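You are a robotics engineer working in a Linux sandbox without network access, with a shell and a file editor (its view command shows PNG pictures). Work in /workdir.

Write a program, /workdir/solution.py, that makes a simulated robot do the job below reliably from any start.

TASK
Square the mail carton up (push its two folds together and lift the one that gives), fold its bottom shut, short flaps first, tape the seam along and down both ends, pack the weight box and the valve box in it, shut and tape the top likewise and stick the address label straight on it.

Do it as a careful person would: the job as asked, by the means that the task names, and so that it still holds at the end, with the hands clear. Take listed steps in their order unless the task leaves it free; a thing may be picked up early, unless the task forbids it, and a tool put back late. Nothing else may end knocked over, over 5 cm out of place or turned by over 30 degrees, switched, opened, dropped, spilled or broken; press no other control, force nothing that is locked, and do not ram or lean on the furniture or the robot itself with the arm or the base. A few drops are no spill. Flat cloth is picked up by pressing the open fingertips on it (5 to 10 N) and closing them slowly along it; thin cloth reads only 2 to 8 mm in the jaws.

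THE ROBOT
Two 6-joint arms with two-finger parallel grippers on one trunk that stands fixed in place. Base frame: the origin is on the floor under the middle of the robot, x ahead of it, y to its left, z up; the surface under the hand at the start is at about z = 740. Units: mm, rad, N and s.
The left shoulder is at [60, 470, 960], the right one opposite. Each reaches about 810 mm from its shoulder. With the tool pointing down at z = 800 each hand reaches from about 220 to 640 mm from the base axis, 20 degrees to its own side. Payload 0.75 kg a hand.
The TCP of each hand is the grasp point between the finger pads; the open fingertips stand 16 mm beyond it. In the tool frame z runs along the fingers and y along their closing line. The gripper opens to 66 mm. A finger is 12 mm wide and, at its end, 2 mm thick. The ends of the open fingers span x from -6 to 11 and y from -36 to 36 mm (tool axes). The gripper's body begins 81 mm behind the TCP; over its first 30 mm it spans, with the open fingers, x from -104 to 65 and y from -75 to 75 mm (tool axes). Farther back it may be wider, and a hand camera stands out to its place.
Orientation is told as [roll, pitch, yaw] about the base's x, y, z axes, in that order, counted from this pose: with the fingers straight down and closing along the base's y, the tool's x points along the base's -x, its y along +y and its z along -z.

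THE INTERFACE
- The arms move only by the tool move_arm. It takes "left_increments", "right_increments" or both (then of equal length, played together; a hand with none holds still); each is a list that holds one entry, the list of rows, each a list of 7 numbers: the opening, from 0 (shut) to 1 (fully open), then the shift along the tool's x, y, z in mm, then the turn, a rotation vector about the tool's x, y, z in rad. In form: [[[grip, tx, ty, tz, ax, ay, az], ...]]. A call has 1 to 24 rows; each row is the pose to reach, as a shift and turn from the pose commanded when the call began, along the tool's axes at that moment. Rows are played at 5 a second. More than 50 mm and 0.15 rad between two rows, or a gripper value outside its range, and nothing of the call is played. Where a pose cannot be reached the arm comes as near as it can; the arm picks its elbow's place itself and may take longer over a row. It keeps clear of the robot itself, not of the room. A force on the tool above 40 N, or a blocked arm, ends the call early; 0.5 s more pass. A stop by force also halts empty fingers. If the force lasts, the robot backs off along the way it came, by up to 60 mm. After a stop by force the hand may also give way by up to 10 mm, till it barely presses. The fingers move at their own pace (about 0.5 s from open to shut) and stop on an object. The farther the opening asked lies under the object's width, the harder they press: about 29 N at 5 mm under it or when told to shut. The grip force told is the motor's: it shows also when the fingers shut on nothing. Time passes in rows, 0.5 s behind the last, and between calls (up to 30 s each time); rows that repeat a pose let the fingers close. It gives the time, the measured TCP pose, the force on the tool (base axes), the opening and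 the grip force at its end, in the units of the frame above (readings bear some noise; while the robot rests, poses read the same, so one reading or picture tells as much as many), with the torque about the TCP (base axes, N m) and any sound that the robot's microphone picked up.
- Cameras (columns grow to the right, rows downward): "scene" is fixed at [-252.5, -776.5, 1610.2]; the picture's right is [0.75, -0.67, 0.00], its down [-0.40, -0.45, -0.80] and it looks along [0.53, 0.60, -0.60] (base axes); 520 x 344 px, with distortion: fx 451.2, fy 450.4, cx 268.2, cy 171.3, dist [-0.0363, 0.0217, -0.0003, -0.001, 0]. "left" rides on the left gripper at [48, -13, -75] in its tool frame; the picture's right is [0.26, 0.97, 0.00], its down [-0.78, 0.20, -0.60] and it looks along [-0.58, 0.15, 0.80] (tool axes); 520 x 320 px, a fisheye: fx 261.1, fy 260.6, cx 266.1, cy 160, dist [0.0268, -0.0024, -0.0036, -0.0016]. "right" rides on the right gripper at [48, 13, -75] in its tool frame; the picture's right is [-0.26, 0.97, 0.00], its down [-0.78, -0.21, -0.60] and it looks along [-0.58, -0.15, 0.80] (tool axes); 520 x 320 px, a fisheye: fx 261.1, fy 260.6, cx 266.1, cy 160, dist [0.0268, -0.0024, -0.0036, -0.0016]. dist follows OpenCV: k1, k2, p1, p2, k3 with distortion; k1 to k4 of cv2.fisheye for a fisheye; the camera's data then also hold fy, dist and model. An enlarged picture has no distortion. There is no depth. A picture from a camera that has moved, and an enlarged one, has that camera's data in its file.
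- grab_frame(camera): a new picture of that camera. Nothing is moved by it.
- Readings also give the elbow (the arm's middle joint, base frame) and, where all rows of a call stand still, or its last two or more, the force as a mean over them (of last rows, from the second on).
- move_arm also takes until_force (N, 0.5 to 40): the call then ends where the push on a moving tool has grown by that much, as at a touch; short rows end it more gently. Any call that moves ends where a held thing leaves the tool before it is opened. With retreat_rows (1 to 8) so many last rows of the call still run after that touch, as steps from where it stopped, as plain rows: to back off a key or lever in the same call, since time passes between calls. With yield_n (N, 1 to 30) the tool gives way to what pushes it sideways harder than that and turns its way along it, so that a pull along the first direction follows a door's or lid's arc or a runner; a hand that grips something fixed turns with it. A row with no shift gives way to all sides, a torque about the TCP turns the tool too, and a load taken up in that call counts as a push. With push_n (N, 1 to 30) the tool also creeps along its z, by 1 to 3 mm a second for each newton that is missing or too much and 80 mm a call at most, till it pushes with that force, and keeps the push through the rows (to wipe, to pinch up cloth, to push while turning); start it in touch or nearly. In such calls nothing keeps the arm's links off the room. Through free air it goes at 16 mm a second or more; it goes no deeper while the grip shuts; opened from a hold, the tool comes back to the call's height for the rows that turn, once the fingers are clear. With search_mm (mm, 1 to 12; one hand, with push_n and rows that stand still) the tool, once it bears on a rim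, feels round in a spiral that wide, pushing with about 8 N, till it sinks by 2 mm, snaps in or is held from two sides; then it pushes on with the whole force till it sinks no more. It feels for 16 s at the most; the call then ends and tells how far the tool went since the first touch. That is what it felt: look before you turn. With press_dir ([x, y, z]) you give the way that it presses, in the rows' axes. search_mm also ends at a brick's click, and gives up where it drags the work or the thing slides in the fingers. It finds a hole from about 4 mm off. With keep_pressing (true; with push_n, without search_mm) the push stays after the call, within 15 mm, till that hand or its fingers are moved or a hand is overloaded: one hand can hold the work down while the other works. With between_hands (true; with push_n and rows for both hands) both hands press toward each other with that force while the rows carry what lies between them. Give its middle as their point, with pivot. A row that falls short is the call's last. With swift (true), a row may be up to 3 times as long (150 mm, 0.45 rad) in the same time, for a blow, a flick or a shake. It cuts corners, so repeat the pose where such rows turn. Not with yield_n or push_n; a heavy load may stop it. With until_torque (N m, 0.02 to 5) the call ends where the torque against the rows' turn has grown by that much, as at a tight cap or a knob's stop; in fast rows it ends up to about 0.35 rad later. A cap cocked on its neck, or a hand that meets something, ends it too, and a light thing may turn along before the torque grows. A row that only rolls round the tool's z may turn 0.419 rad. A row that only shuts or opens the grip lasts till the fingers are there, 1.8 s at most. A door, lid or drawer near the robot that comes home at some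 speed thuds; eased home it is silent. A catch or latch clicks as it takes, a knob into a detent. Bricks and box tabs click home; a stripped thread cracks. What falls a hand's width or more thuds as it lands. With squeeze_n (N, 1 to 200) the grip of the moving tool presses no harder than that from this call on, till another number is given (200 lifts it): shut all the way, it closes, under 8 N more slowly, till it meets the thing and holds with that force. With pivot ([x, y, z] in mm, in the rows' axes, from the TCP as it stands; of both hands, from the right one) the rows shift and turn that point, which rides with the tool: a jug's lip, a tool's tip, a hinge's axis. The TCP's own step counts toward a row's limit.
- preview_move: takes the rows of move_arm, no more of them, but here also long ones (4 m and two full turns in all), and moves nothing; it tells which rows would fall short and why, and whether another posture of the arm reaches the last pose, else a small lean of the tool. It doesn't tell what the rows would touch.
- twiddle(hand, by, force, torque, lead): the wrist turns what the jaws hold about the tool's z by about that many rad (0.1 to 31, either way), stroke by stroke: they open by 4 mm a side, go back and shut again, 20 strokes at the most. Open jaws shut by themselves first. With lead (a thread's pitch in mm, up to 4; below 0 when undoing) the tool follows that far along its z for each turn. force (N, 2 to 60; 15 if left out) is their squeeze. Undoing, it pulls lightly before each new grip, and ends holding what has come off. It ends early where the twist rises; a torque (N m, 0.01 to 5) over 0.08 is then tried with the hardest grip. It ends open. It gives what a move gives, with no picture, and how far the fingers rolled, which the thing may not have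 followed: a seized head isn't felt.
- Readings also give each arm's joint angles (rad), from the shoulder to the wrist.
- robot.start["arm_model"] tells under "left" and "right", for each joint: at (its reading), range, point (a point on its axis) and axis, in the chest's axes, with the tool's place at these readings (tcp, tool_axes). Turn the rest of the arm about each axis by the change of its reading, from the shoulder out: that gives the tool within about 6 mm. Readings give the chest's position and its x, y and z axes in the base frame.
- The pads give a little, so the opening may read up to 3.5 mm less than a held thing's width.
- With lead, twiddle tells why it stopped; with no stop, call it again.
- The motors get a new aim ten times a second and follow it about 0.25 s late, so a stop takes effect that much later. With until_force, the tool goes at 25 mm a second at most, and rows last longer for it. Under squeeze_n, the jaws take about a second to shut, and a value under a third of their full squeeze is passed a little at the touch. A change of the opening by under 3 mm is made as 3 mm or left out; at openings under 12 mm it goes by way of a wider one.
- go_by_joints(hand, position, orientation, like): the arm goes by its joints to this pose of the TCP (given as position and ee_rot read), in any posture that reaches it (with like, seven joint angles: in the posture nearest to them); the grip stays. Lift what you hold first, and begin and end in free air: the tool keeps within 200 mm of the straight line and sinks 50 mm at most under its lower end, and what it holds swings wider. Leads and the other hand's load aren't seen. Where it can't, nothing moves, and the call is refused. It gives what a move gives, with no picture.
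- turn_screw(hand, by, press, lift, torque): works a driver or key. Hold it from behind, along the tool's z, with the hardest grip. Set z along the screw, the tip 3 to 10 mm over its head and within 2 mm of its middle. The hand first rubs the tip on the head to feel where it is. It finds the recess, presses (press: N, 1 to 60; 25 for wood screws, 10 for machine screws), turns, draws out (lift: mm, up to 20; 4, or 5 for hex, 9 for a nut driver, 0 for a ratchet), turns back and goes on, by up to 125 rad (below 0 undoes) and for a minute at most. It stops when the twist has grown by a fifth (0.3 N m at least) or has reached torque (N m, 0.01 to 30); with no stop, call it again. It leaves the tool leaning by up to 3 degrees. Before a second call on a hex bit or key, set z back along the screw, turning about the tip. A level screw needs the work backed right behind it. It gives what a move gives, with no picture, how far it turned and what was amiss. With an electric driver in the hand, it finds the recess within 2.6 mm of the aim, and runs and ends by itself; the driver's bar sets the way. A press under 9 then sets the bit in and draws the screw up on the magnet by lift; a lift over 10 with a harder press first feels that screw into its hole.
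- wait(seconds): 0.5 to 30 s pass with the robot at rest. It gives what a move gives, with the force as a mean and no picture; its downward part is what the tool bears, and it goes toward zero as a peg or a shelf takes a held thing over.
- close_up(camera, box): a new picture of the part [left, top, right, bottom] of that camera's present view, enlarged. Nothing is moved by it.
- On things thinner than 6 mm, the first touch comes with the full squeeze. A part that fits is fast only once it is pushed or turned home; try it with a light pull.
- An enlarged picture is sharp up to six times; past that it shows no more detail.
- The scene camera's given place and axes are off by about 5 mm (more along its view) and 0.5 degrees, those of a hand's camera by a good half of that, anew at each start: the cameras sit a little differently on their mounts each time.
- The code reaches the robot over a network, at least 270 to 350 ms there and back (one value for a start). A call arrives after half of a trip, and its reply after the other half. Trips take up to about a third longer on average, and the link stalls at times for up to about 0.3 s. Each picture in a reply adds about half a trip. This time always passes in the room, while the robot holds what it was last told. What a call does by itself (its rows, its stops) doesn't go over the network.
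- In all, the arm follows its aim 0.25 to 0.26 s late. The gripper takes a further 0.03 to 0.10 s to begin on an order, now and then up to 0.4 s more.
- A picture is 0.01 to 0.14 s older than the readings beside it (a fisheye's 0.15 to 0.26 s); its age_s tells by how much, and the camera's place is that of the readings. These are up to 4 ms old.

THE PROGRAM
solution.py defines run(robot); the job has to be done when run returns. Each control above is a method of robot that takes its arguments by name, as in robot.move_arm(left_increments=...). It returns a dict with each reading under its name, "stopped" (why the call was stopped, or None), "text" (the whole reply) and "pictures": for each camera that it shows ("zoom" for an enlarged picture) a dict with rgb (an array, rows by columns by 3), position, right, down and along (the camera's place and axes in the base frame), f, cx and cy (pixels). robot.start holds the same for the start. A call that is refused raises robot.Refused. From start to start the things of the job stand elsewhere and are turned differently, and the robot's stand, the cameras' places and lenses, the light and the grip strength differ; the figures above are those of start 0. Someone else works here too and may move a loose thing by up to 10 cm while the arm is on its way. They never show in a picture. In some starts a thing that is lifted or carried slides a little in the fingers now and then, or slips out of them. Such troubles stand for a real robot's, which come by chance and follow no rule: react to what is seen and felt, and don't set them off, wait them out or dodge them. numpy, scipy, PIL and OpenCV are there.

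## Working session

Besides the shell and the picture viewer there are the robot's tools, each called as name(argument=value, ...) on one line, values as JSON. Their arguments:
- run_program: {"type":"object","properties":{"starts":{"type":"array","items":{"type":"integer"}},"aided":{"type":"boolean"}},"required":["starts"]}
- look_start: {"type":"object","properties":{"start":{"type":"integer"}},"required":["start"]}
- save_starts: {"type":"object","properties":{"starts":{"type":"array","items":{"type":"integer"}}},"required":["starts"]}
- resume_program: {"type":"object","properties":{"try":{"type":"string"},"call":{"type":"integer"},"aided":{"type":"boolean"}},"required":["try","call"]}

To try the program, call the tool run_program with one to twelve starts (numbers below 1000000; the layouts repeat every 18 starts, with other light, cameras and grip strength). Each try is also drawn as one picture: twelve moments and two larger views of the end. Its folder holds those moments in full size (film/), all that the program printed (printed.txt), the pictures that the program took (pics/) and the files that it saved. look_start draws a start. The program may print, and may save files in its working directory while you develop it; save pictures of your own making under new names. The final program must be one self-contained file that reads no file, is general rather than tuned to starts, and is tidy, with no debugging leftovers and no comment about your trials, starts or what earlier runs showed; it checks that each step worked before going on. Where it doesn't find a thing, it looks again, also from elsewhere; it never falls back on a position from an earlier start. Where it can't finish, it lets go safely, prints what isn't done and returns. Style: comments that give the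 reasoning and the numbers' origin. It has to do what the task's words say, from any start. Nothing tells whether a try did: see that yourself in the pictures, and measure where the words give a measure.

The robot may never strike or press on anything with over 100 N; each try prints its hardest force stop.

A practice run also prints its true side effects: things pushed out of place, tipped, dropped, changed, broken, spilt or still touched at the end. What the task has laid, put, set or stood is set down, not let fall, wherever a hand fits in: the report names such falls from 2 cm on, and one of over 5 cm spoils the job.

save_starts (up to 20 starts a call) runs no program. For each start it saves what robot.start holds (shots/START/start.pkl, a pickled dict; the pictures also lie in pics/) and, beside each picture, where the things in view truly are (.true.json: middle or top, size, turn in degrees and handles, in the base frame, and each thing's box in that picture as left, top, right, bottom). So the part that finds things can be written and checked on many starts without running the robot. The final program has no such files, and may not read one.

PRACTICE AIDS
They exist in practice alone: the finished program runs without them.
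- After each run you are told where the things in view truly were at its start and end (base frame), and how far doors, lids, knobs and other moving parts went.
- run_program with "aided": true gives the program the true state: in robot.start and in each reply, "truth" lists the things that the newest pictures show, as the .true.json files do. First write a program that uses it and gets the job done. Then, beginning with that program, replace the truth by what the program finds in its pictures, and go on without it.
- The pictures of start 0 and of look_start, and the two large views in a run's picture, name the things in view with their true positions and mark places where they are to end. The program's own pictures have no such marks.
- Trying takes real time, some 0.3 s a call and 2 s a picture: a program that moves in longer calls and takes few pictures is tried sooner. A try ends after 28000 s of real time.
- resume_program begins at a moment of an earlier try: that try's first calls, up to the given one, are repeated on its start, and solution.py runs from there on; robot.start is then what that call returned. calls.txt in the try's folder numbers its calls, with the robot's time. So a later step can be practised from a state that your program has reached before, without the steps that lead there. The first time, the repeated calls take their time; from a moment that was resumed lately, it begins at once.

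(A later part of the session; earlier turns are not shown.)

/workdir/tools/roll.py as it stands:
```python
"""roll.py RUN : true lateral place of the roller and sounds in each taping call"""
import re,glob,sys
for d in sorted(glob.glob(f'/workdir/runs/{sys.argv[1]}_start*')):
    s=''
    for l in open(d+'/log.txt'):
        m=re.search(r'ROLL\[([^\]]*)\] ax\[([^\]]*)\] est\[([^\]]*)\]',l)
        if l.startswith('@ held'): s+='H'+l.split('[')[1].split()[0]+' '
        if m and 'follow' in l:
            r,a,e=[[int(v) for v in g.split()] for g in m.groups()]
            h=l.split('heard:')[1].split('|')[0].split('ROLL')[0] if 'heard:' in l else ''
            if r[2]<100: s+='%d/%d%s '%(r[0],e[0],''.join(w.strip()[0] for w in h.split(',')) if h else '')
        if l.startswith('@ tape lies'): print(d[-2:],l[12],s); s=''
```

run_program(starts=[40,44,47,50,53,54,55,56,57], aided=true)

```text
start 40: the program ran to its end; ended at 1911 s after 864 calls; force stops 0; side effects: none; picture: runs/086_start40/film.png
truly, at the start (base frame, mm): mail carton middle [490.0, -65.0, 742.0], turned -90.0 degrees; weight box middle [406.0, 116.0, 758.0], turned 19.0 degrees; mail carton inside top [445.0, -65.0, 828.0], turned -90.0 degrees; valve box middle [373.0, 236.0, 760.0], turned -99.0 degrees; address label middle [615.0, 180.0, 815.0], turned -90.0 degrees; mail carton back bottom flap middle [396.0, -235.0, 752.0], turned to 0.0 degrees (shut 90.0, open 0.0); mail carton front bottom flap middle [396.0, -65.0, 742.0], turned to 0.0 degrees (shut 90.0, open 0.0); mail carton left bottom flap middle [400.0, -30.0, 749.0], turned to 0.0 degrees (shut 90.0, open 0.0); mail carton back wall middle [490.0, -235.0, 752.0], turned to 178.0 degrees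 (shut 90.0, open 0.0); mail carton left wall middle [490.0, -30.0, 749.0], turned to 2.0 degrees (shut 90.0, open 0.0); mail carton back top flap middle [584.0, -235.0, 752.0], turned to 0.0 degrees (shut 90.0, open 0.0); mail carton front top flap middle [584.0, -65.0, 742.0], turned to 0.0 degrees (shut 90.0, open 0.0); mail carton left top flap middle [580.0, -30.0, 749.0], turned to 0.0 degrees (shut 90.0, open 0.0); label feeder middle [641.0, 180.0, 777.0], turned -90.0 degrees
truly, at the end (base frame, mm): mail carton middle [497.0, -152.0, 792.0], turned -63.0 degrees; address label middle [458.0, -170.0, 845.0], turned -152.0 degrees; red tape gun middle [472.0, -509.0, 769.0], turned 9.0 degrees; mail carton right top flap middle [455.0, -263.0, 837.0], turned to 93.0 degrees (shut 90.0, open 0.0); mail carton right wall middle [475.0, -301.0, 792.0], turned to 88.6 degrees (shut 90.0, open 0.0); mail carton back top flap middle [382.0, -214.0, 843.0], turned to 90.3 degrees (shut 90.0, open 0.0); mail carton back wall middle [344.0, -233.0, 792.0], turned to 91.4 degrees (shut 90.0, open 0.0)
truly, parts that move: mail carton back bottom flap turns from 90 (shut) to 0 (open) degrees: 0 at the start, 0 to 90.5 on the way, 90 at the end; mail carton front bottom flap turns from 90 (shut) to 0 (open) degrees: 0 at the start, 0 to 90.5 on the way, 90 at the end; mail carton left bottom flap turns from 90 (shut) to 0 (open) degrees: 0 at the start, 0 to 147 on the way, 89.7 at the end; mail carton back wall turns from 90 (shut) to 0 (open) degrees: 178 at the start, 47.5 to 178 on the way, 91.4 at the end; mail carton left wall turns from 90 (shut) to 0 (open) degrees: 2 at the start, 2 to 132.5 on the way, 88.6 at the end; mail carton back top flap turns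 from 90 (shut) to 0 (open) degrees: 0 at the start, -46.5 to 90.4 on the way, 90.3 at the end; mail carton front top flap turns from 90 (shut) to 0 (open) degrees: 0 at the start, -43.4 to 90.6 on the way, 90.3 at the end; mail carton left top flap turns from 90 (shut) to 0 (open) degrees: 0 at the start, 0 to 147.3 on the way, 91.2 at the end
Trouble: an arm was stopped on its way.
Trouble: the tape did not take all along.

start 44: the program ran to its end; ended at 1537 s after 656 calls; force stops 0; side effects: none; picture: runs/086_start44/film.png
truly, at the start (base frame, mm): mail carton middle [442.0, -198.0, 742.0], turned -65.0 degrees; weight box middle [445.0, 63.0, 758.0], turned -62.0 degrees; mail carton inside top [402.0, -217.0, 828.0], turned -65.0 degrees; valve box middle [324.0, 25.0, 760.0], turned -70.0 degrees; address label middle [585.0, 51.0, 815.0], turned -75.0 degrees; mail carton left bottom flap middle [346.0, -204.0, 749.0], turned to 0.0 degrees (shut 90.0, open 0.0); mail carton front bottom flap middle [357.0, -238.0, 742.0], turned to 0.0 degrees (shut 90.0, open 0.0); mail carton left wall middle [427.0, -166.0, 749.0], turned to 2.0 degrees (shut 90.0, open 0.0); mail carton back bottom flap middle [429.0, -392.0, 752.0], turned to 0.0 degrees (shut 90.0, open 0.0); mail carton left top flap middle [509.0, -128.0, 749.0], turned to 0.0 degrees (shut 90.0, open 0.0); mail carton front top flap middle [527.0, -159.0, 742.0], turned to 0.0 degrees (shut 90.0, open 0.0); mail carton back wall middle [514.0, -352.0, 752.0], turned to 178.0 degrees (shut 90.0, open 0.0); mail carton back top flap middle [599.0, -313.0, 752.0], turned to 0.0 degrees (shut 90.0, open 0.0); label feeder middle [610.0, 58.0, 777.0], turned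 -75.0 degrees
truly, at the end (base frame, mm): mail carton middle [495.0, -157.0, 792.0], turned -62.0 degrees; address label middle [376.0, -216.0, 846.0], turned -152.0 degrees; red tape gun middle [460.0, -614.0, 769.0], turned -6.0 degrees; mail carton right top flap middle [456.0, -266.0, 838.0], turned to 92.0 degrees (shut 90.0, open 0.0); mail carton right wall middle [476.0, -305.0, 792.0], turned to 91.0 degrees (shut 90.0, open 0.0); mail carton back top flap middle [379.0, -217.0, 843.0], turned to 90.3 degrees (shut 90.0, open 0.0); mail carton back wall middle [341.0, -237.0, 792.0], turned to 89.0 degrees (shut 90.0, open 0.0)
truly, parts that move: mail carton left bottom flap turns from 90 (shut) to 0 (open) degrees: 0 at the start, 0 to 147.4 on the way, 89.7 at the end; mail carton front bottom flap turns from 90 (shut) to 0 (open) degrees: 0 at the start, 0 to 90.4 on the way, 90 at the end; mail carton left wall turns from 90 (shut) to 0 (open) degrees: 2 at the start, 2 to 134.8 on the way, 91 at the end; mail carton back bottom flap turns from 90 (shut) to 0 (open) degrees: 0 at the start, 0 to 90.4 on the way, 90 at the end; mail carton left top flap turns from 90 (shut) to 0 (open) degrees: 0 at the start, 0 to 147 on the way, 90.3 at the end; mail carton front top flap turns from 90 (shut) to 0 (open) degrees: 0 at the start, -43.5 to 90.4 on the way, 90.3 at the end; mail carton back wall turns from 90 (shut) to 0 (open) degrees: 178 at the start, 45.2 to 178 on the way, 89 at the end; mail carton back top flap turns from 90 (shut) to 0 (open) degrees: 0 at the start, -45.1 to 90.4 on the way, 90.3 at the end
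Trouble: an arm was stopped on its way.

start 47: the program ran to its end; ended at 1654 s after 743 calls; force stops 0; side effects: none; picture: runs/086_start47/film.png
truly, at the start (base frame, mm): mail carton middle [374.0, -161.0, 742.0], turned -71.0 degrees; weight box middle [400.0, 108.0, 758.0], turned -105.0 degrees; mail carton inside top [332.0, -176.0, 828.0], turned -71.0 degrees; valve box middle [284.0, 93.0, 760.0], turned -54.0 degrees; address label middle [502.0, 153.0, 815.0], turned -82.0 degrees; mail carton left wall middle [362.0, -128.0, 749.0], turned to 2.0 degrees (shut 90.0, open 0.0); mail carton left bottom flap middle [277.0, -158.0, 749.0], turned to 0.0 degrees (shut 90.0, open 0.0); mail carton front bottom flap middle [285.0, -192.0, 742.0], turned to 0.0 degrees (shut 90.0, open 0.0); mail carton left top flap middle [447.0, -98.0, 749.0], turned to 0.0 degrees (shut 90.0, open 0.0); mail carton front top flap middle [462.0, -130.0, 742.0], turned to 0.0 degrees (shut 90.0, open 0.0); mail carton back wall middle [430.0, -321.0, 752.0], turned to 178.0 degrees (shut 90.0, open 0.0); mail carton back bottom flap middle [342.0, -352.0, 752.0], turned to 0.0 degrees (shut 90.0, open 0.0); mail carton back top flap middle [519.0, -290.0, 752.0], turned to 0.0 degrees (shut 90.0, open 0.0); label feeder middle [528.0, 157.0, 777.0], turned -82.0 degrees; leaflet middle [710.0, -152.0, 873.0], turned -79.0 degrees; red tape gun middle [444.0, -579.0, 769.0], turned 13.0 degrees
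truly, at the end (base frame, mm): mail carton middle [499.0, -155.0, 792.0], turned -63.0 degrees; address label middle [380.0, -216.0, 845.0], turned -153.0 degrees; red tape gun middle [448.0, -576.0, 769.0], turned 13.0 degrees; mail carton right top flap middle [458.0, -267.0, 836.0], turned to 93.5 degrees (shut 90.0, open 0.0); mail carton right wall middle [478.0, -305.0, 792.0], turned to 88.6 degrees (shut 90.0, open 0.0); mail carton back top flap middle [385.0, -219.0, 843.0], turned to 90.3 degrees (shut 90.0, open 0.0); mail carton back wall middle [346.0, -238.0, 792.0], turned to 91.4 degrees (shut 90.0, open 0.0); label feeder middle [528.0, 157.0, 777.0], turned -82.0 degrees
truly, parts that move: mail carton left wall turns from 90 (shut) to 0 (open) degrees: 2 at the start, 2 to 132.7 on the way, 88.6 at the end; mail carton left bottom flap turns from 90 (shut) to 0 (open) degrees: 0 at the start, 0 to 147 on the way, 89.8 at the end; mail carton front bottom flap turns from 90 (shut) to 0 (open) degrees: 0 at the start, 0 to 90.6 on the way, 90.1 at the end; mail carton left top flap turns from 90 (shut) to 0 (open) degrees: 0 at the start, 0 to 147.2 on the way, 90.9 at the end; mail carton front top flap turns from 90 (shut) to 0 (open) degrees: 0 at the start, -41.8 to 90.4 on the way, 90.3 at the end; mail carton back wall turns from 90 (shut) to 0 (open) degrees: 178 at the start, 47.3 to 178 on the way, 91.4 at the end; mail carton back bottom flap turns from 90 (shut) to 0 (open) degrees: 0 at the start, 0 to 90.5 on the way, 90 at the end; mail carton back top flap turns from 90 (shut) to 0 (open) degrees: 0 at the start, -42.4 to 90.4 on the way, 90.3 at the end
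Trouble: a place is out of reach.

start 50: the program ran to its end; ended at 1555 s after 695 calls; force stops 0; side effects: none; picture: runs/086_start50/film.png
truly, at the start (base frame, mm): mail carton middle [474.0, -75.0, 742.0], turned -88.0 degrees; weight box middle [413.0, 220.0, 758.0], turned -70.0 degrees; mail carton inside top [429.0, -77.0, 828.0], turned -88.0 degrees; valve box middle [265.0, 31.0, 760.0], turned -89.0 degrees; address label middle [541.0, 166.0, 815.0], turned -106.0 degrees; mail carton back bottom flap middle [387.0, -248.0, 752.0], turned to 0.0 degrees (shut 90.0, open 0.0); mail carton front bottom flap middle [380.0, -79.0, 742.0], turned to 0.0 degrees (shut 90.0, open 0.0); mail carton back wall middle [481.0, -245.0, 752.0], turned to 178.0 degrees (shut 90.0, open 0.0); label feeder middle [566.0, 159.0, 777.0], turned -106.0 degrees; mail carton left bottom flap middle [382.0, -43.0, 749.0], turned to 0.0 degrees (shut 90.0, open 0.0); mail carton left wall middle [472.0, -40.0, 749.0], turned to 2.0 degrees (shut 90.0, open 0.0); mail carton back top flap middle [575.0, -241.0, 752.0], turned to 0.0 degrees (shut 90.0, open 0.0); mail carton front top flap middle [568.0, -71.0, 742.0], turned to 0.0 degrees (shut 90.0, open 0.0); mail carton left top flap middle [562.0, -36.0, 749.0], turned to 0.0 degrees (shut 90.0, open 0.0); red tape gun middle [481.0, -446.0, 769.0], turned -8.0 degrees; leaflet middle [766.0, -257.0, 873.0], turned -89.0 degrees
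truly, at the end (base frame, mm): mail carton middle [475.0, -165.0, 792.0], turned -65.0 degrees; address label middle [435.0, -182.0, 845.0], turned -154.0 degrees; red tape gun middle [484.0, -431.0, 769.0], turned -8.0 degrees; mail carton right top flap middle [429.0, -274.0, 837.0], turned to 93.3 degrees (shut 90.0, open 0.0); mail carton right wall middle [447.0, -313.0, 792.0], turned to 88.9 degrees (shut 90.0, open 0.0); mail carton back top flap middle [357.0, -222.0, 843.0], turned to 90.3 degrees (shut 90.0, open 0.0); mail carton back wall middle [318.0, -240.0, 792.0], turned to 91.1 degrees (shut 90.0, open 0.0); mail carton front top flap middle [436.0, -183.0, 843.0], turned to 90.3 degrees (shut 90.0, open 0.0); label feeder middle [566.0, 159.0, 777.0], turned -106.0 degrees
truly, parts that move: mail carton back bottom flap turns from 90 (shut) to 0 (open) degrees: 0 at the start, 0 to 90.4 on the way, 90 at the end; mail carton front bottom flap turns from 90 (shut) to 0 (open) degrees: 0 at the start, 0 to 90.5 on the way, 90 at the end; mail carton back wall turns from 90 (shut) to 0 (open) degrees: 178 at the start, 45 to 178 on the way, 91.1 at the end; mail carton left bottom flap turns from 90 (shut) to 0 (open) degrees: 0 at the start, 0 to 147.6 on the way, 89.7 at the end; mail carton left wall turns from 90 (shut) to 0 (open) degrees: 2 at the start, 2 to 135 on the way, 88.9 at the end; mail carton back top flap turns from 90 (shut) to 0 (open) degrees: 0 at the start, -46.1 to 90.4 on the way, 90.3 at the end; mail carton front top flap turns from 90 (shut) to 0 (open) degrees: 0 at the start, -44.1 to 90.4 on the way, 90.3 at the end; mail carton left top flap turns from 90 (shut) to 0 (open) degrees: 0 at the start, 0 to 147.5 on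 the way, 90.9 at the end
Trouble: an arm was stopped on its way.
Trouble: an arm was stopped on its way.

start 53: the program ran to its end; ended at 1487 s after 644 calls; force stops 0; side effects: none; picture: runs/086_start53/film.png
truly, at the start (base frame, mm): mail carton middle [381.0, -145.0, 742.0], turned -53.0 degrees; weight box middle [376.0, 64.0, 758.0], turned 58.0 degrees; mail carton inside top [346.0, -172.0, 828.0], turned -53.0 degrees; valve box middle [257.0, 77.0, 760.0], turned 102.0 degrees; address label middle [541.0, 78.0, 815.0], turned -89.0 degrees; mail carton back wall middle [483.0, -281.0, 752.0], turned to 178.0 degrees (shut 90.0, open 0.0); mail carton back bottom flap middle [407.0, -337.0, 752.0], turned to 0.0 degrees (shut 90.0, open 0.0); mail carton right wall middle [504.0, -310.0, 745.0], turned to 2.0 degrees (shut 90.0, open 0.0); mail carton back top flap middle [558.0, -225.0, 752.0], turned to 0.0 degrees (shut 90.0, open 0.0); mail carton right bottom flap middle [431.0, -363.0, 745.0], turned to -0.0 degrees (shut 90.0, open 0.0); mail carton right top flap middle [576.0, -256.0, 745.0], turned to -0.0 degrees (shut 90.0, open 0.0); mail carton front bottom flap middle [306.0, -201.0, 742.0], turned to 0.0 degrees (shut 90.0, open 0.0); mail carton left wall middle [360.0, -117.0, 749.0], turned to 2.0 degrees (shut 90.0, open 0.0); mail carton front top flap middle [457.0, -89.0, 742.0], turned to 0.0 degrees (shut 90.0, open 0.0); mail carton left bottom flap middle [288.0, -170.0, 749.0], turned to 0.0 degrees (shut 90.0, open 0.0); mail carton left top flap middle [433.0, -63.0, 749.0], turned to 0.0 degrees (shut 90.0, open 0.0)
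truly, at the end (base frame, mm): mail carton middle [479.0, -170.0, 792.0], turned -65.0 degrees; address label middle [439.0, -187.0, 845.0], turned -156.0 degrees; red tape gun middle [482.0, -540.0, 769.0], turned 37.0 degrees; mail carton right top flap middle [433.0, -278.0, 837.0], turned to 93.2 degrees (shut 90.0, open 0.0); mail carton right wall middle [451.0, -317.0, 792.0], turned to 89.6 degrees (shut 90.0, open 0.0); mail carton back top flap middle [361.0, -225.0, 843.0], turned to 90.4 degrees (shut 90.0, open 0.0); mail carton back wall middle [322.0, -243.0, 792.0], turned to 90.4 degrees (shut 90.0, open 0.0); mail carton front top flap middle [440.0, -188.0, 843.0], turned to 90.4 degrees (shut 90.0, open 0.0)
truly, parts that move: mail carton back wall turns from 90 (shut) to 0 (open) degrees: 178 at the start, 45.8 to 178 on the way, 90.4 at the end; mail carton back bottom flap turns from 90 (shut) to 0 (open) degrees: 0 at the start, 0 to 90.5 on the way, 90 at the end; mail carton right wall turns from 90 (shut) to 0 (open) degrees: 2 at the start, 2 to 134.2 on the way, 89.6 at the end; mail carton back top flap turns from 90 (shut) to 0 (open) degrees: 0 at the start, -43.3 to 90.5 on the way, 90.4 at the end; mail carton right bottom flap turns from 90 (shut) to 0 (open) degrees: -0 at the start, -0 to 153.2 on the way, 89.8 at the end; mail carton right top flap turns from 90 (shut) to 0 (open) degrees: -0 at the start, -0 to 153 on the way, 93.2 at the end; mail carton front bottom flap turns from 90 (shut) to 0 (open) degrees: 0 at the start, 0 to 90.5 on the way, 90 at the end; mail carton left wall turns from 90 (shut) to 0 (open) degrees: 2 at the start, 2 to 134.2 on the way, 89.6 at the end
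Trouble: the weight box has moved.

start 54: the program ran to its end; ended at 848 s after 362 calls; force stops 0; side effects: none; picture: runs/086_start54/film.png
truly, at the start (base frame, mm): mail carton middle [361.0, -46.0, 742.0], turned -85.0 degrees; weight box middle [398.0, 185.0, 758.0], turned 102.0 degrees; mail carton inside top [316.0, -50.0, 828.0], turned -85.0 degrees; valve box middle [276.0, 158.0, 760.0], turned -118.0 degrees; address label middle [548.0, 103.0, 815.0], turned -57.0 degrees; mail carton back wall middle [374.0, -216.0, 752.0], turned to 178.0 degrees (shut 90.0, open 0.0); mail carton back bottom flap middle [280.0, -223.0, 752.0], turned to 0.0 degrees (shut 90.0, open 0.0); mail carton front bottom flap middle [267.0, -54.0, 742.0], turned to 0.0 degrees (shut 90.0, open 0.0); mail carton left wall middle [358.0, -11.0, 749.0], turned to 2.0 degrees (shut 90.0, open 0.0); mail carton left bottom flap middle [268.0, -19.0, 749.0], turned to 0.0 degrees (shut 90.0, open 0.0); mail carton back top flap middle [468.0, -208.0, 752.0], turned to 0.0 degrees (shut 90.0, open 0.0); mail carton front top flap middle [454.0, -39.0, 742.0], turned to 0.0 degrees (shut 90.0, open 0.0); mail carton left top flap middle [447.0, -4.0, 749.0], turned to 0.0 degrees (shut 90.0, open 0.0); label feeder middle [570.0, 117.0, 777.0], turned -57.0 degrees; red tape gun middle [457.0, -500.0, 769.0], turned 24.0 degrees
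truly, at the end (base frame, mm): mail carton middle [344.0, -216.0, 876.0], turned -70.0 degrees; weight box middle [368.0, 235.0, 758.0], turned -180.0 degrees; mail carton inside top [426.0, -186.0, 921.0], turned -70.0 degrees; address label middle [548.0, 103.0, 815.0], turned -57.0 degrees; red tape gun middle [462.0, -559.0, 767.0], turned 125.0 degrees; mail carton right wall middle [467.0, -299.0, 876.0], turned to 91.0 degrees (shut 90.0, open 0.0); mail carton right bottom flap middle [451.0, -258.0, 921.0], turned to 93.4 degrees (shut 90.0, open 0.0); mail carton front bottom flap middle [377.0, -204.0, 953.0], turned to 53.6 degrees (shut 90.0, open 0.0); mail carton right top flap middle [467.0, -299.0, 787.0], turned to 0.0 degrees (shut 90.0, open 0.0); mail carton back bottom flap middle [474.0, -165.0, 953.0], turned to 53.5 degrees (shut 90.0, open 0.0); mail carton front top flap middle [345.0, -215.0, 783.0], turned to 1.0 degrees (shut 90.0, open 0.0)
truly, parts that move: mail carton back wall turns from 90 (shut) to 0 (open) degrees: 178 at the start, 45.9 to 178 on the way, 89 at the end; mail carton back bottom flap turns from 90 (shut) to 0 (open) degrees: 0 at the start, -0.4 to 90.6 on the way, 53.5 at the end; mail carton front bottom flap turns from 90 (shut) to 0 (open) degrees: 0 at the start, 0 to 90.6 on the way, 53.6 at the end; mail carton left wall turns from 90 (shut) to 0 (open) degrees: 2 at the start, 2 to 134.1 on the way, 91 at the end; mail carton left bottom flap turns from 90 (shut) to 0 (open) degrees: 0 at the start, 0 to 147.4 on the way, 89.7 at the end; mail carton back top flap turns from 90 (shut) to 0 (open) degrees: 0 at the start, 0 to 0.9 on the way, 0.4 at the end; mail carton front top flap turns from 90 (shut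) to 0 (open) degrees: 0 at the start, -0.4 to 1 on the way, 1 at the end; mail carton left top flap turns from 90 (shut) to 0 (open) degrees: 0 at the start, 0 to 0 on the way, -0 at the end
Trouble: something moved during the survey.
Trouble: an arm was stopped on its way.
Trouble: the tape gun is not to be seen.
Trouble: the tape gun is not to be seen.
Trouble: the tape gun is not to be seen.
Trouble: the tape gun is not to be seen.

start 55: the program ran to its end; ended at 1383 s after 607 calls; force stops 0; side effects: none; picture: runs/086_start55/film.png
truly, at the start (base frame, mm): weight box middle [392.0, 224.0, 758.0], turned 154.0 degrees; mail carton inside top [345.0, -115.0, 828.0], turned -90.0 degrees; valve box middle [342.0, 80.0, 760.0], turned 106.0 degrees; address label middle [515.0, 130.0, 815.0], turned -90.0 degrees; mail carton left bottom flap middle [300.0, -80.0, 749.0], turned to 0.0 degrees (shut 90.0, open 0.0); mail carton front bottom flap middle [296.0, -115.0, 742.0], turned to 0.0 degrees (shut 90.0, open 0.0); mail carton left wall middle [390.0, -80.0, 749.0], turned to 2.0 degrees (shut 90.0, open 0.0); mail carton back bottom flap middle [296.0, -285.0, 752.0], turned to 0.0 degrees (shut 90.0, open 0.0); mail carton back wall middle [390.0, -285.0, 752.0], turned to 178.0 degrees (shut 90.0, open 0.0); mail carton left top flap middle [480.0, -80.0, 749.0], turned to 0.0 degrees (shut 90.0, open 0.0); mail carton front top flap middle [484.0, -115.0, 742.0], turned to 0.0 degrees (shut 90.0, open 0.0); mail carton right bottom flap middle [300.0, -320.0, 745.0], turned to -0.0 degrees (shut 90.0, open 0.0); mail carton right wall middle [390.0, -320.0, 745.0], turned to 2.0 degrees (shut 90.0, open 0.0);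 mail carton back top flap middle [484.0, -285.0, 752.0], turned to 0.0 degrees (shut 90.0, open 0.0); label feeder middle [541.0, 130.0, 777.0], turned -90.0 degrees
truly, at the end (base frame, mm): mail carton middle [478.0, -162.0, 792.0], turned -64.0 degrees; address label middle [439.0, -183.0, 845.0], turned -155.0 degrees; red tape gun middle [373.0, -558.0, 769.0], turned 10.0 degrees; mail carton right top flap middle [434.0, -273.0, 837.0], turned to 93.1 degrees (shut 90.0, open 0.0); mail carton right wall middle [454.0, -311.0, 792.0], turned to 88.7 degrees (shut 90.0, open 0.0); mail carton back top flap middle [362.0, -222.0, 843.0], turned to 90.3 degrees (shut 90.0, open 0.0); mail carton back wall middle [323.0, -241.0, 792.0], turned to 91.3 degrees (shut 90.0, open 0.0); mail carton front top flap middle [439.0, -181.0, 843.0], turned to 90.3 degrees (shut 90.0, open 0.0)
truly, parts that move: mail carton left bottom flap turns from 90 (shut) to 0 (open) degrees: 0 at the start, 0 to 147.3 on the way, 89.7 at the end; mail carton front bottom flap turns from 90 (shut) to 0 (open) degrees: 0 at the start, -0.4 to 90.5 on the way, 90.2 at the end; mail carton left wall turns from 90 (shut) to 0 (open) degrees: 2 at the start, 2 to 133.3 on the way, 88.7 at the end; mail carton back bottom flap turns from 90 (shut) to 0 (open) degrees: 0 at the start, -0.6 to 90.4 on the way, 90 at the end; mail carton back wall turns from 90 (shut) to 0 (open) degrees: 178 at the start, 46.7 to 178 on the way, 91.3 at the end; mail carton left top flap turns from 90 (shut) to 0 (open) degrees: 0 at the start, 0 to 147.2 on the way, 91 at the end; mail carton front top flap turns from 90 (shut) to 0 (open) degrees: 0 at the start, -41.4 to 90.4 on the way, 90.3 at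 the end; mail carton right bottom flap turns from 90 (shut) to 0 (open) degrees: -0 at the start, -0 to 153.2 on the way, 89.8 at the end

start 56: the program ran to its end; ended at 1511 s after 683 calls; force stops 0; side effects: none; picture: runs/086_start56/film.png
truly, at the start (base frame, mm): mail carton middle [390.0, -115.0, 742.0], turned -90.0 degrees; weight box middle [400.0, 64.0, 758.0], turned 26.0 degrees; mail carton inside top [345.0, -115.0, 828.0], turned -90.0 degrees; valve box middle [287.0, 93.0, 760.0], turned -92.0 degrees; address label middle [515.0, 130.0, 815.0], turned -90.0 degrees; mail carton left bottom flap middle [300.0, -80.0, 749.0], turned to 0.0 degrees (shut 90.0, open 0.0); mail carton front bottom flap middle [296.0, -115.0, 742.0], turned to 0.0 degrees (shut 90.0, open 0.0); mail carton left wall middle [390.0, -80.0, 749.0], turned to 2.0 degrees (shut 90.0, open 0.0); mail carton back bottom flap middle [296.0, -285.0, 752.0], turned to 0.0 degrees (shut 90.0, open 0.0); label feeder middle [541.0, 130.0, 777.0], turned -90.0 degrees; mail carton back wall middle [390.0, -285.0, 752.0], turned to 178.0 degrees (shut 90.0, open 0.0); mail carton right bottom flap middle [300.0, -320.0, 745.0], turned to -0.0 degrees (shut 90.0, open 0.0); mail carton left top flap middle [480.0, -80.0, 749.0], turned to 0.0 degrees (shut 90.0, open 0.0); mail carton front top flap middle [484.0, -115.0, 742.0], turned to 0.0 degrees (shut 90.0, open 0.0); mail carton right wall middle [390.0, -320.0, 745.0], turned to 2.0 degrees (shut 90.0, open 0.0); mail carton back top flap middle [484.0, -285.0, 752.0], turned to 0.0 degrees (shut 90.0, open 0.0)
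truly, at the end (base frame, mm): mail carton middle [474.0, -159.0, 792.0], turned -66.0 degrees; address label middle [435.0, -179.0, 845.0], turned -157.0 degrees; red tape gun middle [372.0, -556.0, 769.0], turned 9.0 degrees; mail carton right top flap middle [426.0, -269.0, 837.0], turned to 92.9 degrees (shut 90.0, open 0.0); mail carton right wall middle [444.0, -308.0, 792.0], turned to 88.5 degrees (shut 90.0, open 0.0); mail carton back top flap middle [356.0, -216.0, 843.0], turned to 90.3 degrees (shut 90.0, open 0.0); mail carton back wall middle [317.0, -233.0, 792.0], turned to 91.5 degrees (shut 90.0, open 0.0); mail carton front top flap middle [434.0, -177.0, 843.0], turned to 90.3 degrees (shut 90.0, open 0.0)
truly, parts that move: mail carton left bottom flap turns from 90 (shut) to 0 (open) degrees: 0 at the start, 0 to 147.3 on the way, 89.7 at the end; mail carton front bottom flap turns from 90 (shut) to 0 (open) degrees: 0 at the start, 0 to 90.4 on the way, 90 at the end; mail carton left wall turns from 90 (shut) to 0 (open) degrees: 2 at the start, 2 to 132.4 on the way, 88.5 at the end; mail carton back bottom flap turns from 90 (shut) to 0 (open) degrees: 0 at the start, 0 to 90.4 on the way, 90 at the end; mail carton back wall turns from 90 (shut) to 0 (open) degrees: 178 at the start, 47.6 to 178 on the way, 91.5 at the end; mail carton right bottom flap turns from 90 (shut) to 0 (open) degrees: -0 at the start, -0 to 153.1 on the way, 89.7 at the end; mail carton left top flap turns from 90 (shut) to 0 (open) degrees: 0 at the start, 0 to 147.2 on the way, 90.5 at the end; mail carton front top flap turns from 90 (shut) to 0 (open) degrees: 0 at the start, -40.3 to 90.3 on the way, 90.3 at the end
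Trouble: the valve box is not to be seen.

start 57: the program ran to its end; ended at 1260 s after 545 calls; force stops 0; side effects: none; picture: runs/086_start57/film.png
truly, at the start (base frame, mm): mail carton middle [390.0, -115.0, 742.0], turned -90.0 degrees; weight box middle [420.0, 183.0, 758.0], turned -107.0 degrees; mail carton inside top [345.0, -115.0, 828.0], turned -90.0 degrees; valve box middle [277.0, 147.0, 760.0], turned 64.0 degrees; address label middle [515.0, 130.0, 815.0], turned -90.0 degrees; mail carton back wall middle [390.0, -285.0, 752.0], turned to 178.0 degrees (shut 90.0, open 0.0); mail carton back bottom flap middle [296.0, -285.0, 752.0], turned to 0.0 degrees (shut 90.0, open 0.0); mail carton left wall middle [390.0, -80.0, 749.0], turned to 2.0 degrees (shut 90.0, open 0.0); mail carton front bottom flap middle [296.0, -115.0, 742.0], turned to 0.0 degrees (shut 90.0, open 0.0); mail carton back top flap middle [484.0, -285.0, 752.0], turned to 0.0 degrees (shut 90.0, open 0.0); mail carton left bottom flap middle [300.0, -80.0, 749.0], turned to 0.0 degrees (shut 90.0, open 0.0); mail carton front top flap middle [484.0, -115.0, 742.0], turned to 0.0 degrees (shut 90.0, open 0.0); mail carton left top flap middle [480.0, -80.0, 749.0], turned to 0.0 degrees (shut 90.0, open 0.0); label feeder middle [541.0, 130.0, 777.0], turned -90.0 degrees; red tape gun middle [364.0, -556.0, 769.0], turned 10.0 degrees; leaflet middle [779.0, -200.0, 873.0], turned -90.0 degrees
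truly, at the end (base frame, mm): mail carton middle [480.0, -163.0, 792.0], turned -68.0 degrees; weight box middle [392.0, -198.0, 762.0], turned -157.0 degrees; mail carton inside top [400.0, -196.0, 748.0], turned -68.0 degrees; valve box middle [366.0, 440.0, 760.0], turned 1.0 degrees; address label middle [515.0, 130.0, 815.0], turned -90.0 degrees; red tape gun middle [373.0, -556.0, 769.0], turned 10.0 degrees; mail carton right top flap middle [447.0, -310.0, 882.0], turned to 0.0 degrees (shut 90.0, open 0.0); mail carton back top flap middle [305.0, -238.0, 883.0], turned to -22.5 degrees (shut 90.0, open 0.0); mail carton right wall middle [446.0, -310.0, 792.0], turned to 89.0 degrees (shut 90.0, open 0.0); mail carton back wall middle [320.0, -231.0, 792.0], turned to 91.0 degrees (shut 90.0, open 0.0); mail carton right bottom flap middle [430.0, -270.0, 746.0], turned to 90.5 degrees (shut 90.0, open 0.0)
truly, parts that move: mail carton back wall turns from 90 (shut) to 0 (open) degrees: 178 at the start, 45.4 to 178 on the way, 91 at the end; mail carton back bottom flap turns from 90 (shut) to 0 (open) degrees: 0 at the start, 0 to 90.4 on the way, 90.3 at the end; mail carton left wall turns from 90 (shut) to 0 (open) degrees: 2 at the start, 2 to 134.6 on the way, 89 at the end; mail carton front bottom flap turns from 90 (shut) to 0 (open) degrees: 0 at the start, 0 to 90.4 on the way, 90.2 at the end; mail carton back top flap turns from 90 (shut) to 0 (open) degrees: 0 at the start, -43.1 to 1 on the way, -22.5 at the end; mail carton left bottom flap turns from 90 (shut) to 0 (open) degrees: 0 at the start, 0 to 147.1 on the way, 90.2 at the end; mail carton front top flap turns from 90 (shut) to 0 (open) degrees: 0 at the start, -41.1 to 2.2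 on the way, -21.1 at the end; mail carton left top flap turns from 90 (shut) to 0 (open) degrees: 0 at the start, 0 to 2.6 on the way, 1.2 at the end
Trouble: the valve box is not to be seen.
Trouble: the weight box has moved.
Trouble: an arm fell short.
Trouble: the valve box is not to be seen.
Trouble: the valve box is not to be seen.
Trouble: the valve box is not to be seen.
Trouble: the valve box is not to be seen.
Trouble: the valve box is not to be seen.
```

```bash
cd /workdir; python3 tools/roll.py 086 | cut -c1-200; for s in 40 44 47 50 54 56 57; do echo "== $s"; grep -n -B1 "@ TROUBLE" runs/086_start$s/log.txt | grep -v "^--" | cut -c1-270 | head -12; done
```

```text
40 T H53.8 7/10 4/8 1/7r 2/12r 1/10 -6/7rr -4/6rr -2/11r -4/9rr -2/10rrr -1/9 -5/10r -8/11rs -4/11 
40 F H54.2 -3/5 -7/1r -9/-1 -10/-3sr -13/-6 -24/-12 -24/-13 -27/-4 -19/2 -8/8s -8/14 -4/12 12/20 -20/3 -36/0 
40 T H53.9 7/13 4/9rsr -4/5 -4/9srr -6/7 -9/4rrr -8/5 -5/10rr -7/9rr -6/8rrr -6/7 -13/7r -18/7s -10/7 
44 T H55.2 0/4 0/4 -2/0r -2/4r -2/2r -5/1rrr -6/2 -4/6r -5/2rrr -4/2rr -5/0 -4/1 0/0r 0/2r 2/3s 
44 T H53.6 12/13 8/9rsr 4/8sr 5/9r 1/8 -1/6rrr -3/5r -2/9r -4/6rr -5/6rrr -1/6 -2/5 -10/5r -10/6rsr -8/4rs 
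47 T H64. -23/3 -26/2 -29/0 -24/3 -22/3 -26/0 -23/1 -33/4 -45/2 -56/-1 H52.1 12/11 8/8r 5/5r 6/9r 7/10 3/5rrr 2/7r 2/8r 1/7rrr 0/9rr 5/8 5/8 -3/6r -1/9r 0/5s 4/7 
47 T H54.1 5/6 -1/0rsr -3/-2sr -1/2rr -1/1 -7/-4rrr -8/-2r -6/1rr -3/2rr -1/3rr -2/2 -2/3r 1/4r -7/3rsr -2/0rs 
50 T H51. 7/3 7/2r 3/0r 8/5r 9/4r 5/2rr 1/1r -2/5rr -3/3rrr -6/1rr -4/0 -6/-1 -6/-2r 0/1rr 4/1s 
50 T H51.4 10/11 8/9rsr 6/7sr 6/10rr 6/9 -1/3rrr -1/5r 2/11rr 0/8rr -1/9rr -1/5 0/5 5/6r 4/5rsr 5/5rs 
53 T H51.4 4/3 5/4r 4/1r 3/3r 1/2 -4/0rrr -6/-1r -7/2rr -8/1rrr -8/0rr -9/-1 -11/-1 -3/-1r -5/-1r 0/-2s 
53 T H52.2 1/4 1/1rsr -2/-1sr -1/1rr -3/1r -10/-5rr -10/-3r -11/3rr -11/0rr -13/0rrr -10/-1 -8/0 -6/2r -7/0rsr -1/-1rs 
55 T H53.1 4/3 2/2 1/0r 3/4rr 4/4 0/2rrr -4/2r -1/6rr -1/2rr -3/2rr -5/-1 -3/0 -3/0r -1/1r 4/0s 
55 T H51.7 -2/2 -3/0rsr -4/-2sr 0/3rr -2/2 -9/-4rrr -6/-1r -4/5rr -3/8rrr -5/5rr -5/3 -4/3 -3/3r 5/4rsr 4/4s 
56 T H53.2 0/3 0/5r -2/2r 0/5rr 2/5 -2/2rrr -2/3r -3/6rr -3/5rrr -2/3rr -4/1 -5/1 -3/0r 0/1r 6/2s 
56 T H52.9 -7/0 -3/2r -3/1r 0/4r -3/2 -8/-3rrr -7/-1r -7/3rrr -5/4rr -7/3rr -9/1 1/2r 1/3r 2/1srs 
57 N H51.7 
57 T H52.7 
== 40
298-262 593 take_gun:371/follow:31 r[423 -554 875] e[0 0 0] F[-1 1 -1] g0.0 STOPPED stopped in row 16 (right hand): the held thing left the tool; the commanded pose is now th | K[409 -200 876] y34 t90 bb89 bt0 fb89 ft1 lb90 lt-0 lw90 rt0
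299:@ TROUBLE an arm was stopped on its way ['seal:455', 'take_gun:371', 'follow:31', 'move:-1260', 'play:-1298', 'go_on:-1292'] 
782-@ tape lies False
783:@ TROUBLE the tape did not take all along ['seal:459', 'check:-1528'] 
== 44
573-499 1161 take_gun:371/follow:31 r[416 -626 898] e[0 0 0] F[0 1 0] g0.0 STOPPED stopped in row 19 (right hand): the held thing left the tool; the commanded pose is now th | K[397 -198 792] y28 t90 bb90 bt88 fb90 ft87 lb90 lt90 lw91 rt92
574:@ TROUBLE an arm was stopped on its way ['seal:455', 'take_gun:371', 'follow:31', 'move:-1260', 'play:-1298', 'go_on:-1292'] 
== 47
300-266 616 tape:443/follow:31 r[295 -11 1086] e[-1 0 -5] F[-2 -18 -4] g22.7 ROLL[-56 119 66] ax[13 14] est[-1 125 48]
301:@ TROUBLE a place is out of reach ['seal:456', 'tape:443', 'follow:31', 'move:-1263', 'check:-1528'] 
== 50
363-319 755 take_gun:371/follow:31 r[411 -565 822] e[0 0 0] F[0 -1 0] g0.0 STOPPED stopped in row 8 (right hand): the held thing left the tool; the commanded pose is now the
364:@ TROUBLE an arm was stopped on its way ['turn_over:318', 'handle:202', 'take_gun:371', 'follow:31', 'move:-1260', 'play:-1298', 'go_on:-1292'] 
616-533 1187 take_gun:371/follow:31 r[399 -582 912] e[0 0 0] F[0 2 -1] g0.0 STOPPED stopped in row 20 (right hand): the held thing left the tool; the commanded pose is now th | K[397 -196 792] y22 t90 bb90 bt-24 fb90 ft-23 lb90 lt90 lw89 rt93
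617:@ TROUBLE an arm was stopped on its way ['seal:449', 'bring:223', 'handle:202', 'take_gun:371', 'follow:31', 'move:-1260', 'play:-1298', 'go_on:-1292'] 
== 54
45-@ cal
46:@ TROUBLE something moved during the survey ['begin:549', 'survey:-127', 'calibrate:-122', 'check:-1528'] 
324-289 682 seal:456/tape:436 r[542 -439 1124] e[0 0 0] F[-3 -1 -3] g0.0 heard: thud STOPPED stopped in row 20 (right hand): the held thing left the tool; the commanded pose is now th
325:@ TROUBLE an arm was stopped on its way ['seal:456', 'tape:436', 'approach:-194', 'travel:-203', 'swing:-1247', 'play:-1298', 'go_on:-1292'] 
363-@ look tape gun [428 -571 125] err [-33.7 -11.9 0. ] n73 w0.85 s0.8 |
364:@ TROUBLE the tape gun is not to be seen ['seal:455', 'take_gun:363', 'close_in:45', 'glance:-39', 'check:-1528'] 
378-@ look tape gun [463 -559 106] err [0.7 0.1 -19.4] n36 w0.06 s0.5 |
379:@ TROUBLE the tape gun is not to be seen ['seal:449', 'bring:223', 'handle:202', 'take_gun:363', 'find_gun:351', 'look:-51', 'check:-1528'] 
393-@ look tape gun [462 -558 105] err [0.4 0.8 -19.9] n36 w0.05 s0.8 |
394:@ TROUBLE the tape gun is not to be seen ['seal:449', 'bring:223', 'handle:202', 'take_gun:363', 'find_gun:351', 'look:-51', 'check:-1528'] 
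408-@ look tape gun [457 -559 98] err [-4.8 -0.3 -27.3] n27 w0.20 s1.0 |
409:@ TROUBLE the tape gun is not to be seen ['seal:449', 'bring:223', 'handle:202', 'take_gun:363', 'find_gun:351', 'look:-51', 'check:-1528'] 
== 56
51-@ carry valve box {'goal': array([365. , 437.7,   0. ]), 'grasp': Grasp(shift=0, pitch=0.15, turn=0, lean=0), 'back': 0, 'up': 10} 12.0
52:@ TROUBLE the valve box is not to be seen ['clear_boxes:131', 'carry:109', 'take_box:65', 'close_in:45', 'glance:-39', 'check:-1528'] 
== 57
51-@ carry valve box {'goal': array([365., 442.,   0.]), 'grasp': Grasp(shift=0, pitch=0.15, turn=0, lean=0), 'back': 0, 'up': 10} 12.0
52:@ TROUBLE the valve box is not to be seen ['clear_boxes:131', 'carry:109', 'take_box:65', 'close_in:45', 'glance:-39', 'check:-1528'] 
98-@ carry weight box {'goal': array([365., 262.,   0.]), 'grasp': Grasp(shift=45, pitch=0.4, turn=3.141592653589793, lean=0), 'back': 0, 'up': 10} 12.0
99:@ TROUBLE the weight box has moved ['clear_boxes:131', 'carry:109', 'take_box:65', 'close_in:48', 'glance:-36'] 
339-@ tape lies None
340:@ TROUBLE an arm fell short ['seal:459', 'tape_lies:-17', 'look:-56', 'outlook:-71', 'travel:-203', 'swing:-1246', 'arrive:-1225', 'check:-1528'] 
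563-@ carry valve box {'goal': array([285.,   0.,   0.]), 'grasp': Grasp(shift=0, pitch=0.15, turn=0, lean=0), 'back': 0, 'up': 10} 12.0
564:@ TROUBLE the valve box is not to be seen ['pack:135', 'put_inside:154', 'carry:109', 'take_box:65', 'close_in:45', 'glance:-39', 'check:-1528'] 
581-@ carry valve box {'goal': array([285.,   0.,   0.]), 'grasp': Grasp(shift=0, pitch=0.15, turn=0, lean=0), 'back': 0, 'up': 10} 12.0
582:@ TROUBLE the valve box is not to be seen ['pack:135', 'put_inside:154', 'carry:109', 'take_box:65', 'close_in:45', 'glance:-39', 'check:-1528'] 
599-@ carry valve box {'goal': array([285.,   0.,   0.]), 'grasp': Grasp(shift=0, pitch=0.15, turn=0, lean=0), 'back': 0, 'up': 10} 12.0
600:@ TROUBLE the valve box is not to be seen ['pack:135', 'put_inside:154', 'carry:109', 'take_box:65', 'close_in:45', 'glance:-39', 'check:-1528'] 
```

```bash
cd /workdir && grep "tape:44[345]\|tape lies" runs/086_start40/log.txt | sed 's/tape:44.\/follow:31//; s/|.*//' | cut -c1-150 | sed -n '3,9p;20,30p'; sed -n 30,62p runs/086_start57/log.txt | grep "@" | cut -c1-200; sed -n 555,582p runs/086_start57/log.txt | cut -c1-200;  sed -n '/def outlook/,/def lies_inside/p' src/6_look.py; sed -n 41,52p src/7_job.py
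```

```text
356 807  r[302 9 1091] e[2 0 -3] F[-1 -16 0] g23.1 heard: rip, rip, rip ROLL[-2 106 64] ax[0 2] est[10 122 51]
357 812  r[283 41 1062] e[-1 3 -5] F[2 23 0] g21.8 ROLL[-1 142 36] ax[0 1] est[9 141 37]
358 814  r[296 23 1073] e[4 -1 -7] F[0 26 0] g23.9 heard: rip ROLL[-5 137 31] ax[2 2] est[10 118 48]
359 816  r[298 22 1036] e[6 -2 -4] F[-1 25 -1] g23.9 heard: rip, snap ROLL[-8 139 -8] ax[3 2] est[11 117 10]
360 822  r[327 -35 1136] e[0 3 -3] F[3 11 -1] g23.7 ROLL[-4 182 59] ax[0 1] est[11 155 63]
361 824  r[340 -59 1182] e[0 3 -5] F[0 1 -10] g23.5 ROLL[-6 179 105] ax[0 2] est[8 152 106]
362 830  l[441 -78 974] e[0 0 0] F[13 -13 0] g0.0 r[453 -260 1201] e[2 2 -2] F[5 2 -4] g22.3 ROLL[-4 -28 127] ax[0 1] est[11 -38 129] 
673 1474  l[432 -83 888] e[2 0 -3] F[12 -12 -4] g0.0 r[431 -268 1114] e[0 1 -2] F[7 5 2] g21.8 ROLL[12 -106 113] ax[-14 -2] est[2 -40 130] 
674 1477  l[429 -75 914] e[2 0 -3] F[12 -12 -2] g0.0 r[476 -364 1116] e[0 2 0] F[-8 -1 -10] g21.8 ROLL[40 -208 114] ax[-14 -3] est[3 -146 131] 
@ tape lies False
795 1738  r[410 -156 1049] e[2 -3 3] F[-2 -8 7] g22.1 heard: rip, rip ROLL[-5 11 64] ax[1 1] est[10 16 64]
796 1743  r[359 -55 1026] e[2 -3 -2] F[-2 -11 6] g23.1 heard: rip, rip ROLL[-7 57 65] ax[1 2] est[9 75 55]
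797 1748  r[325 14 1004] e[2 -3 -3] F[-2 -15 4] g23.3 heard: rip, rip, rip ROLL[-6 103 64] ax[1 2] est[8 120 51]
798 1753  r[302 52 985] e[-2 0 10] F[-2 -16 -5] g21.8 ROLL[-6 140 50] ax[2 1] est[7 141 50]
799 1755  r[314 36 979] e[3 -4 -7] F[0 27 -4] g24.6 heard: rip ROLL[-13 141 27] ax[4 2] est[7 118 47]
800 1758  r[315 35 945] e[4 -5 -1] F[-3 8 1] g24.6 heard: snap ROLL[-18 141 -7] ax[6 3] est[7 116 14]
801 1763  r[345 -29 1046] e[-1 1 -5] F[5 14 -2] g23.9 ROLL[-10 178 57] ax[2 2] est[7 153 61]
802 1765  r[357 -52 1092] e[-1 2 -6] F[1 2 -8] g23.9 ROLL[-9 178 104] ax[1 2] est[7 152 105]
@ cal err [-3.8  1.3 -0.2] err [-3.1  1.1  0.5] err [-4.1  2.6 -0.4] err [-4.3  2.  -0.1] err [-3.4  1.9  0. ]
@ look valve box [272 149 61] err [-5.4 1.6 -2.7] n36 w0.08 s1.7 |
@ carry valve box {'goal': array([365., 442.,   0.]), 'grasp': Grasp(shift=0, pitch=0.15, turn=0, lean=0), 'back': 0, 'up': 10} 12.0
@ TROUBLE the valve box is not to be seen ['clear_boxes:131', 'carry:109', 'take_box:65', 'close_in:45', 'glance:-39', 'check:-1528'] 
@ look weight box [417 183 74] err [-3. 0.3 0.8] n164 w0.01 s0.4 |
484 1159 pack:135/put_inside:152 l[265 426 887] e[-2 1 -1] F[8 -1 -1] g66.0
485 1159 grab:left pack:135/put_inside:152
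486 1159 clos:scene pack:135/put_inside:152
@ look valve box [362 441 1] err [-4. 0.7 -0.5] n69 w0.05 s0.9 |
487 1163 take_box:65/close_in:44 l[356 442 862] e[-2 1 3] F[-6 0 1] g66.0
488 1163 grab:left take_box:65/close_in:45
489 1163 clos:scene take_box:65/close_in:45
@ look valve box [372 442 1] err [6. 2.3 -0.3] n26 w0.05 s50.0 |
@ carry valve box {'goal': array([285.,   0.,   0.]), 'grasp': Grasp(shift=0, pitch=0.15, turn=0, lean=0), 'back': 0, 'up': 10} 12.0
@ TROUBLE the valve box is not to be seen ['pack:135', 'put_inside:154', 'carry:109', 'take_box:65', 'close_in:45', 'glance:-39', 'check:-1528'] 
490 1165 recover:609/back_out:578 r[318 -554 1065] e[-4 0 2] F[0 0 -5] g66.0
491 1166 recover:609/back_out:578 l[356 443 871] e[-1 1 0] F[1 0 -6] g66.0
492 1169 recover:616/rest:39 l[330 429 1046] e[1 1 -1] F[1 0 -4] g66.0
493 1170 recover:616/rest:39 r[323 -556 1054] e[-4 -2 3] F[1 -1 4] g66.0
494 1173 attempt:623/pack:134 r[320 -301 970] e[0 -3 2] F[1 0 4] g66.0 | K[400 -197 792] y22 t90 bb90 bt-22 fb90 ft-21 lb90 lt1 lw89 rb90 rt0
495 1173 grab:right attempt:623/pack:134
@ inside valve box False
496 1178 put_inside:151/rest:39 r[325 -554 1054] e[-1 0 4] F[0 1 -5] g66.0 | K[400 -197 792] y22 t90 bt-22 rb90 rt0
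497 1180 pack:135/put_inside:152 l[284 380 889] e[1 1 1] F[0 1 4] g66.0
498 1180 grab:left pack:135/put_inside:152
499 1180 clos:scene pack:135/put_inside:152
@ look valve box [363 441 0] err [-3.3 1.1 -0.7] n67 w0.05 s0.8 |
500 1184 take_box:65/close_in:44 l[357 443 862] e[-1 2 2] F[-7 0 0] g66.0
501 1184 grab:left take_box:65/close_in:45
502 1184 clos:scene take_box:65/close_in:45
@ look valve box [372 442 1] err [6.1 2.3 -0.3] n19 w0.05 s50.0 |
@ carry valve box {'goal': array([285.,   0.,   0.]), 'grasp': Grasp(shift=0, pitch=0.15, turn=0, lean=0), 'back': 0, 'up': 10} 12.0
@ TROUBLE the valve box is not to be seen ['pack:135', 'put_inside:154', 'carry:109', 'take_box:65', 'close_in:45', 'glance:-39', 'check:-1528'] 
    def outlook(self, name, point, away):
        """Brings a hand's camera to look down at a point from `away` mm; each new try, from elsewhere."""
        arm, lens = self.arms[name], self.first[name]
        bearing = np.arctan2(*(point - arm.shoulder)[1::-1])
        obstacles = self.obstacles(other=name)

        def aim(option):
            R = rz(bearing + option[0]) @ ry(-option[1]) @ DOWN
            return Aim(point - R @ (lens.origin + away * lens.axes[:, 2]), R, 1)

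        wanted = 0.5 * np.sin(2.1 * self.tries)
        option, room = best(product(np.arange(-5, 6) * 0.25, (-0.15, 0, 0.15, 0.3, 0.45, 0.6)),
                            lambda option, floor: self.rehearse(name, [aim(option)], obstacles, None, floor)[0],
                            lambda option: 4 * abs(option[0] - wanted) + 6 * abs(option[1]))
        if room > 5:
            self.travel(name, aim(option))

    def locate(self, name, hands, guesses=()):
        """Fits a thing, about where it was, to new pictures from the hands and the scene camera."""
        x = self.x[name]
        point, radius = bounds(self.model(name)(x))
        self.views = [self.view(hand_name) for hand_name in hands] + [self.close_up(point, radius + 60)]
        spread = np.r_[ANYWHERE, (0.06, 0.1, 0.4, 0.4) if self.height else (0.4,)][:len(x)]
        return find(self.views, self.model(name), [x, *guesses], spread)

    def look(self, name, *hands, stay=()):
        """Finds a thing anew, from outlooks of some hands and from where others `stay`."""
        x = self.x[name]
        point, radius = bounds(self.model(name)(x))
        for hand_name in hands:
            self.outlook(hand_name, point, 200 + radius)
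        # Card springs back by more or less than expected, so several angles are tried.
        guesses = {3: [], 4: [np.r_[x[:3], a] for a in (0.035, 0.5, 1, 1.5)],
                   7: [np.r_[x[:5], a, a] for a in (-0.4, 0, 0.9, 1.55)]}[len(x)]
        found = self.locate(name, hands + stay, guesses)
        check(sure(found), f'the {name} is not to be seen')
        self.place(name, found.x)
        return self.x[name]

    def glance(self, name, *hands):
        """A last look from where the hands are, since someone may have moved the thing.

        Such pictures may show little of it, so they count as far as they are sure: against 1.5 mm
        and 1 degree for what was known before.
        """
        x, found = self.x[name], self.locate(name, hands)
        change = found.x - x
        check(found.points > 40 and found.wrong < 0.2, f'the {name} is not to be seen')
        if np.linalg.norm(change[:2]) > 12 or abs(change[2]) > 0.12:
            self.place(name, found.x)
            raise Trouble(f'the {name} has moved')
        self.place(name, x + change / (1 + (found.sigma / np.r_[1.5, 1.5, [0.017] * (len(x) - 2)]) ** 2))
        return self.x[name]

    def lies_inside(self, name):
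    def close_in(self, name, plan, *hands):
        """Takes hands to the 'near' leg of the path plan(x), and gives that path as seen from there."""
        path = plan(self.x[name])
        self.approach(path)
        self.glance(name, *hands)
        self.follow(path, 'near')
        self.settle(*hands)
        path = plan(self.glance(name, *hands))
        self.mark(*hands)
        return path

    def let_go(self, name):
```

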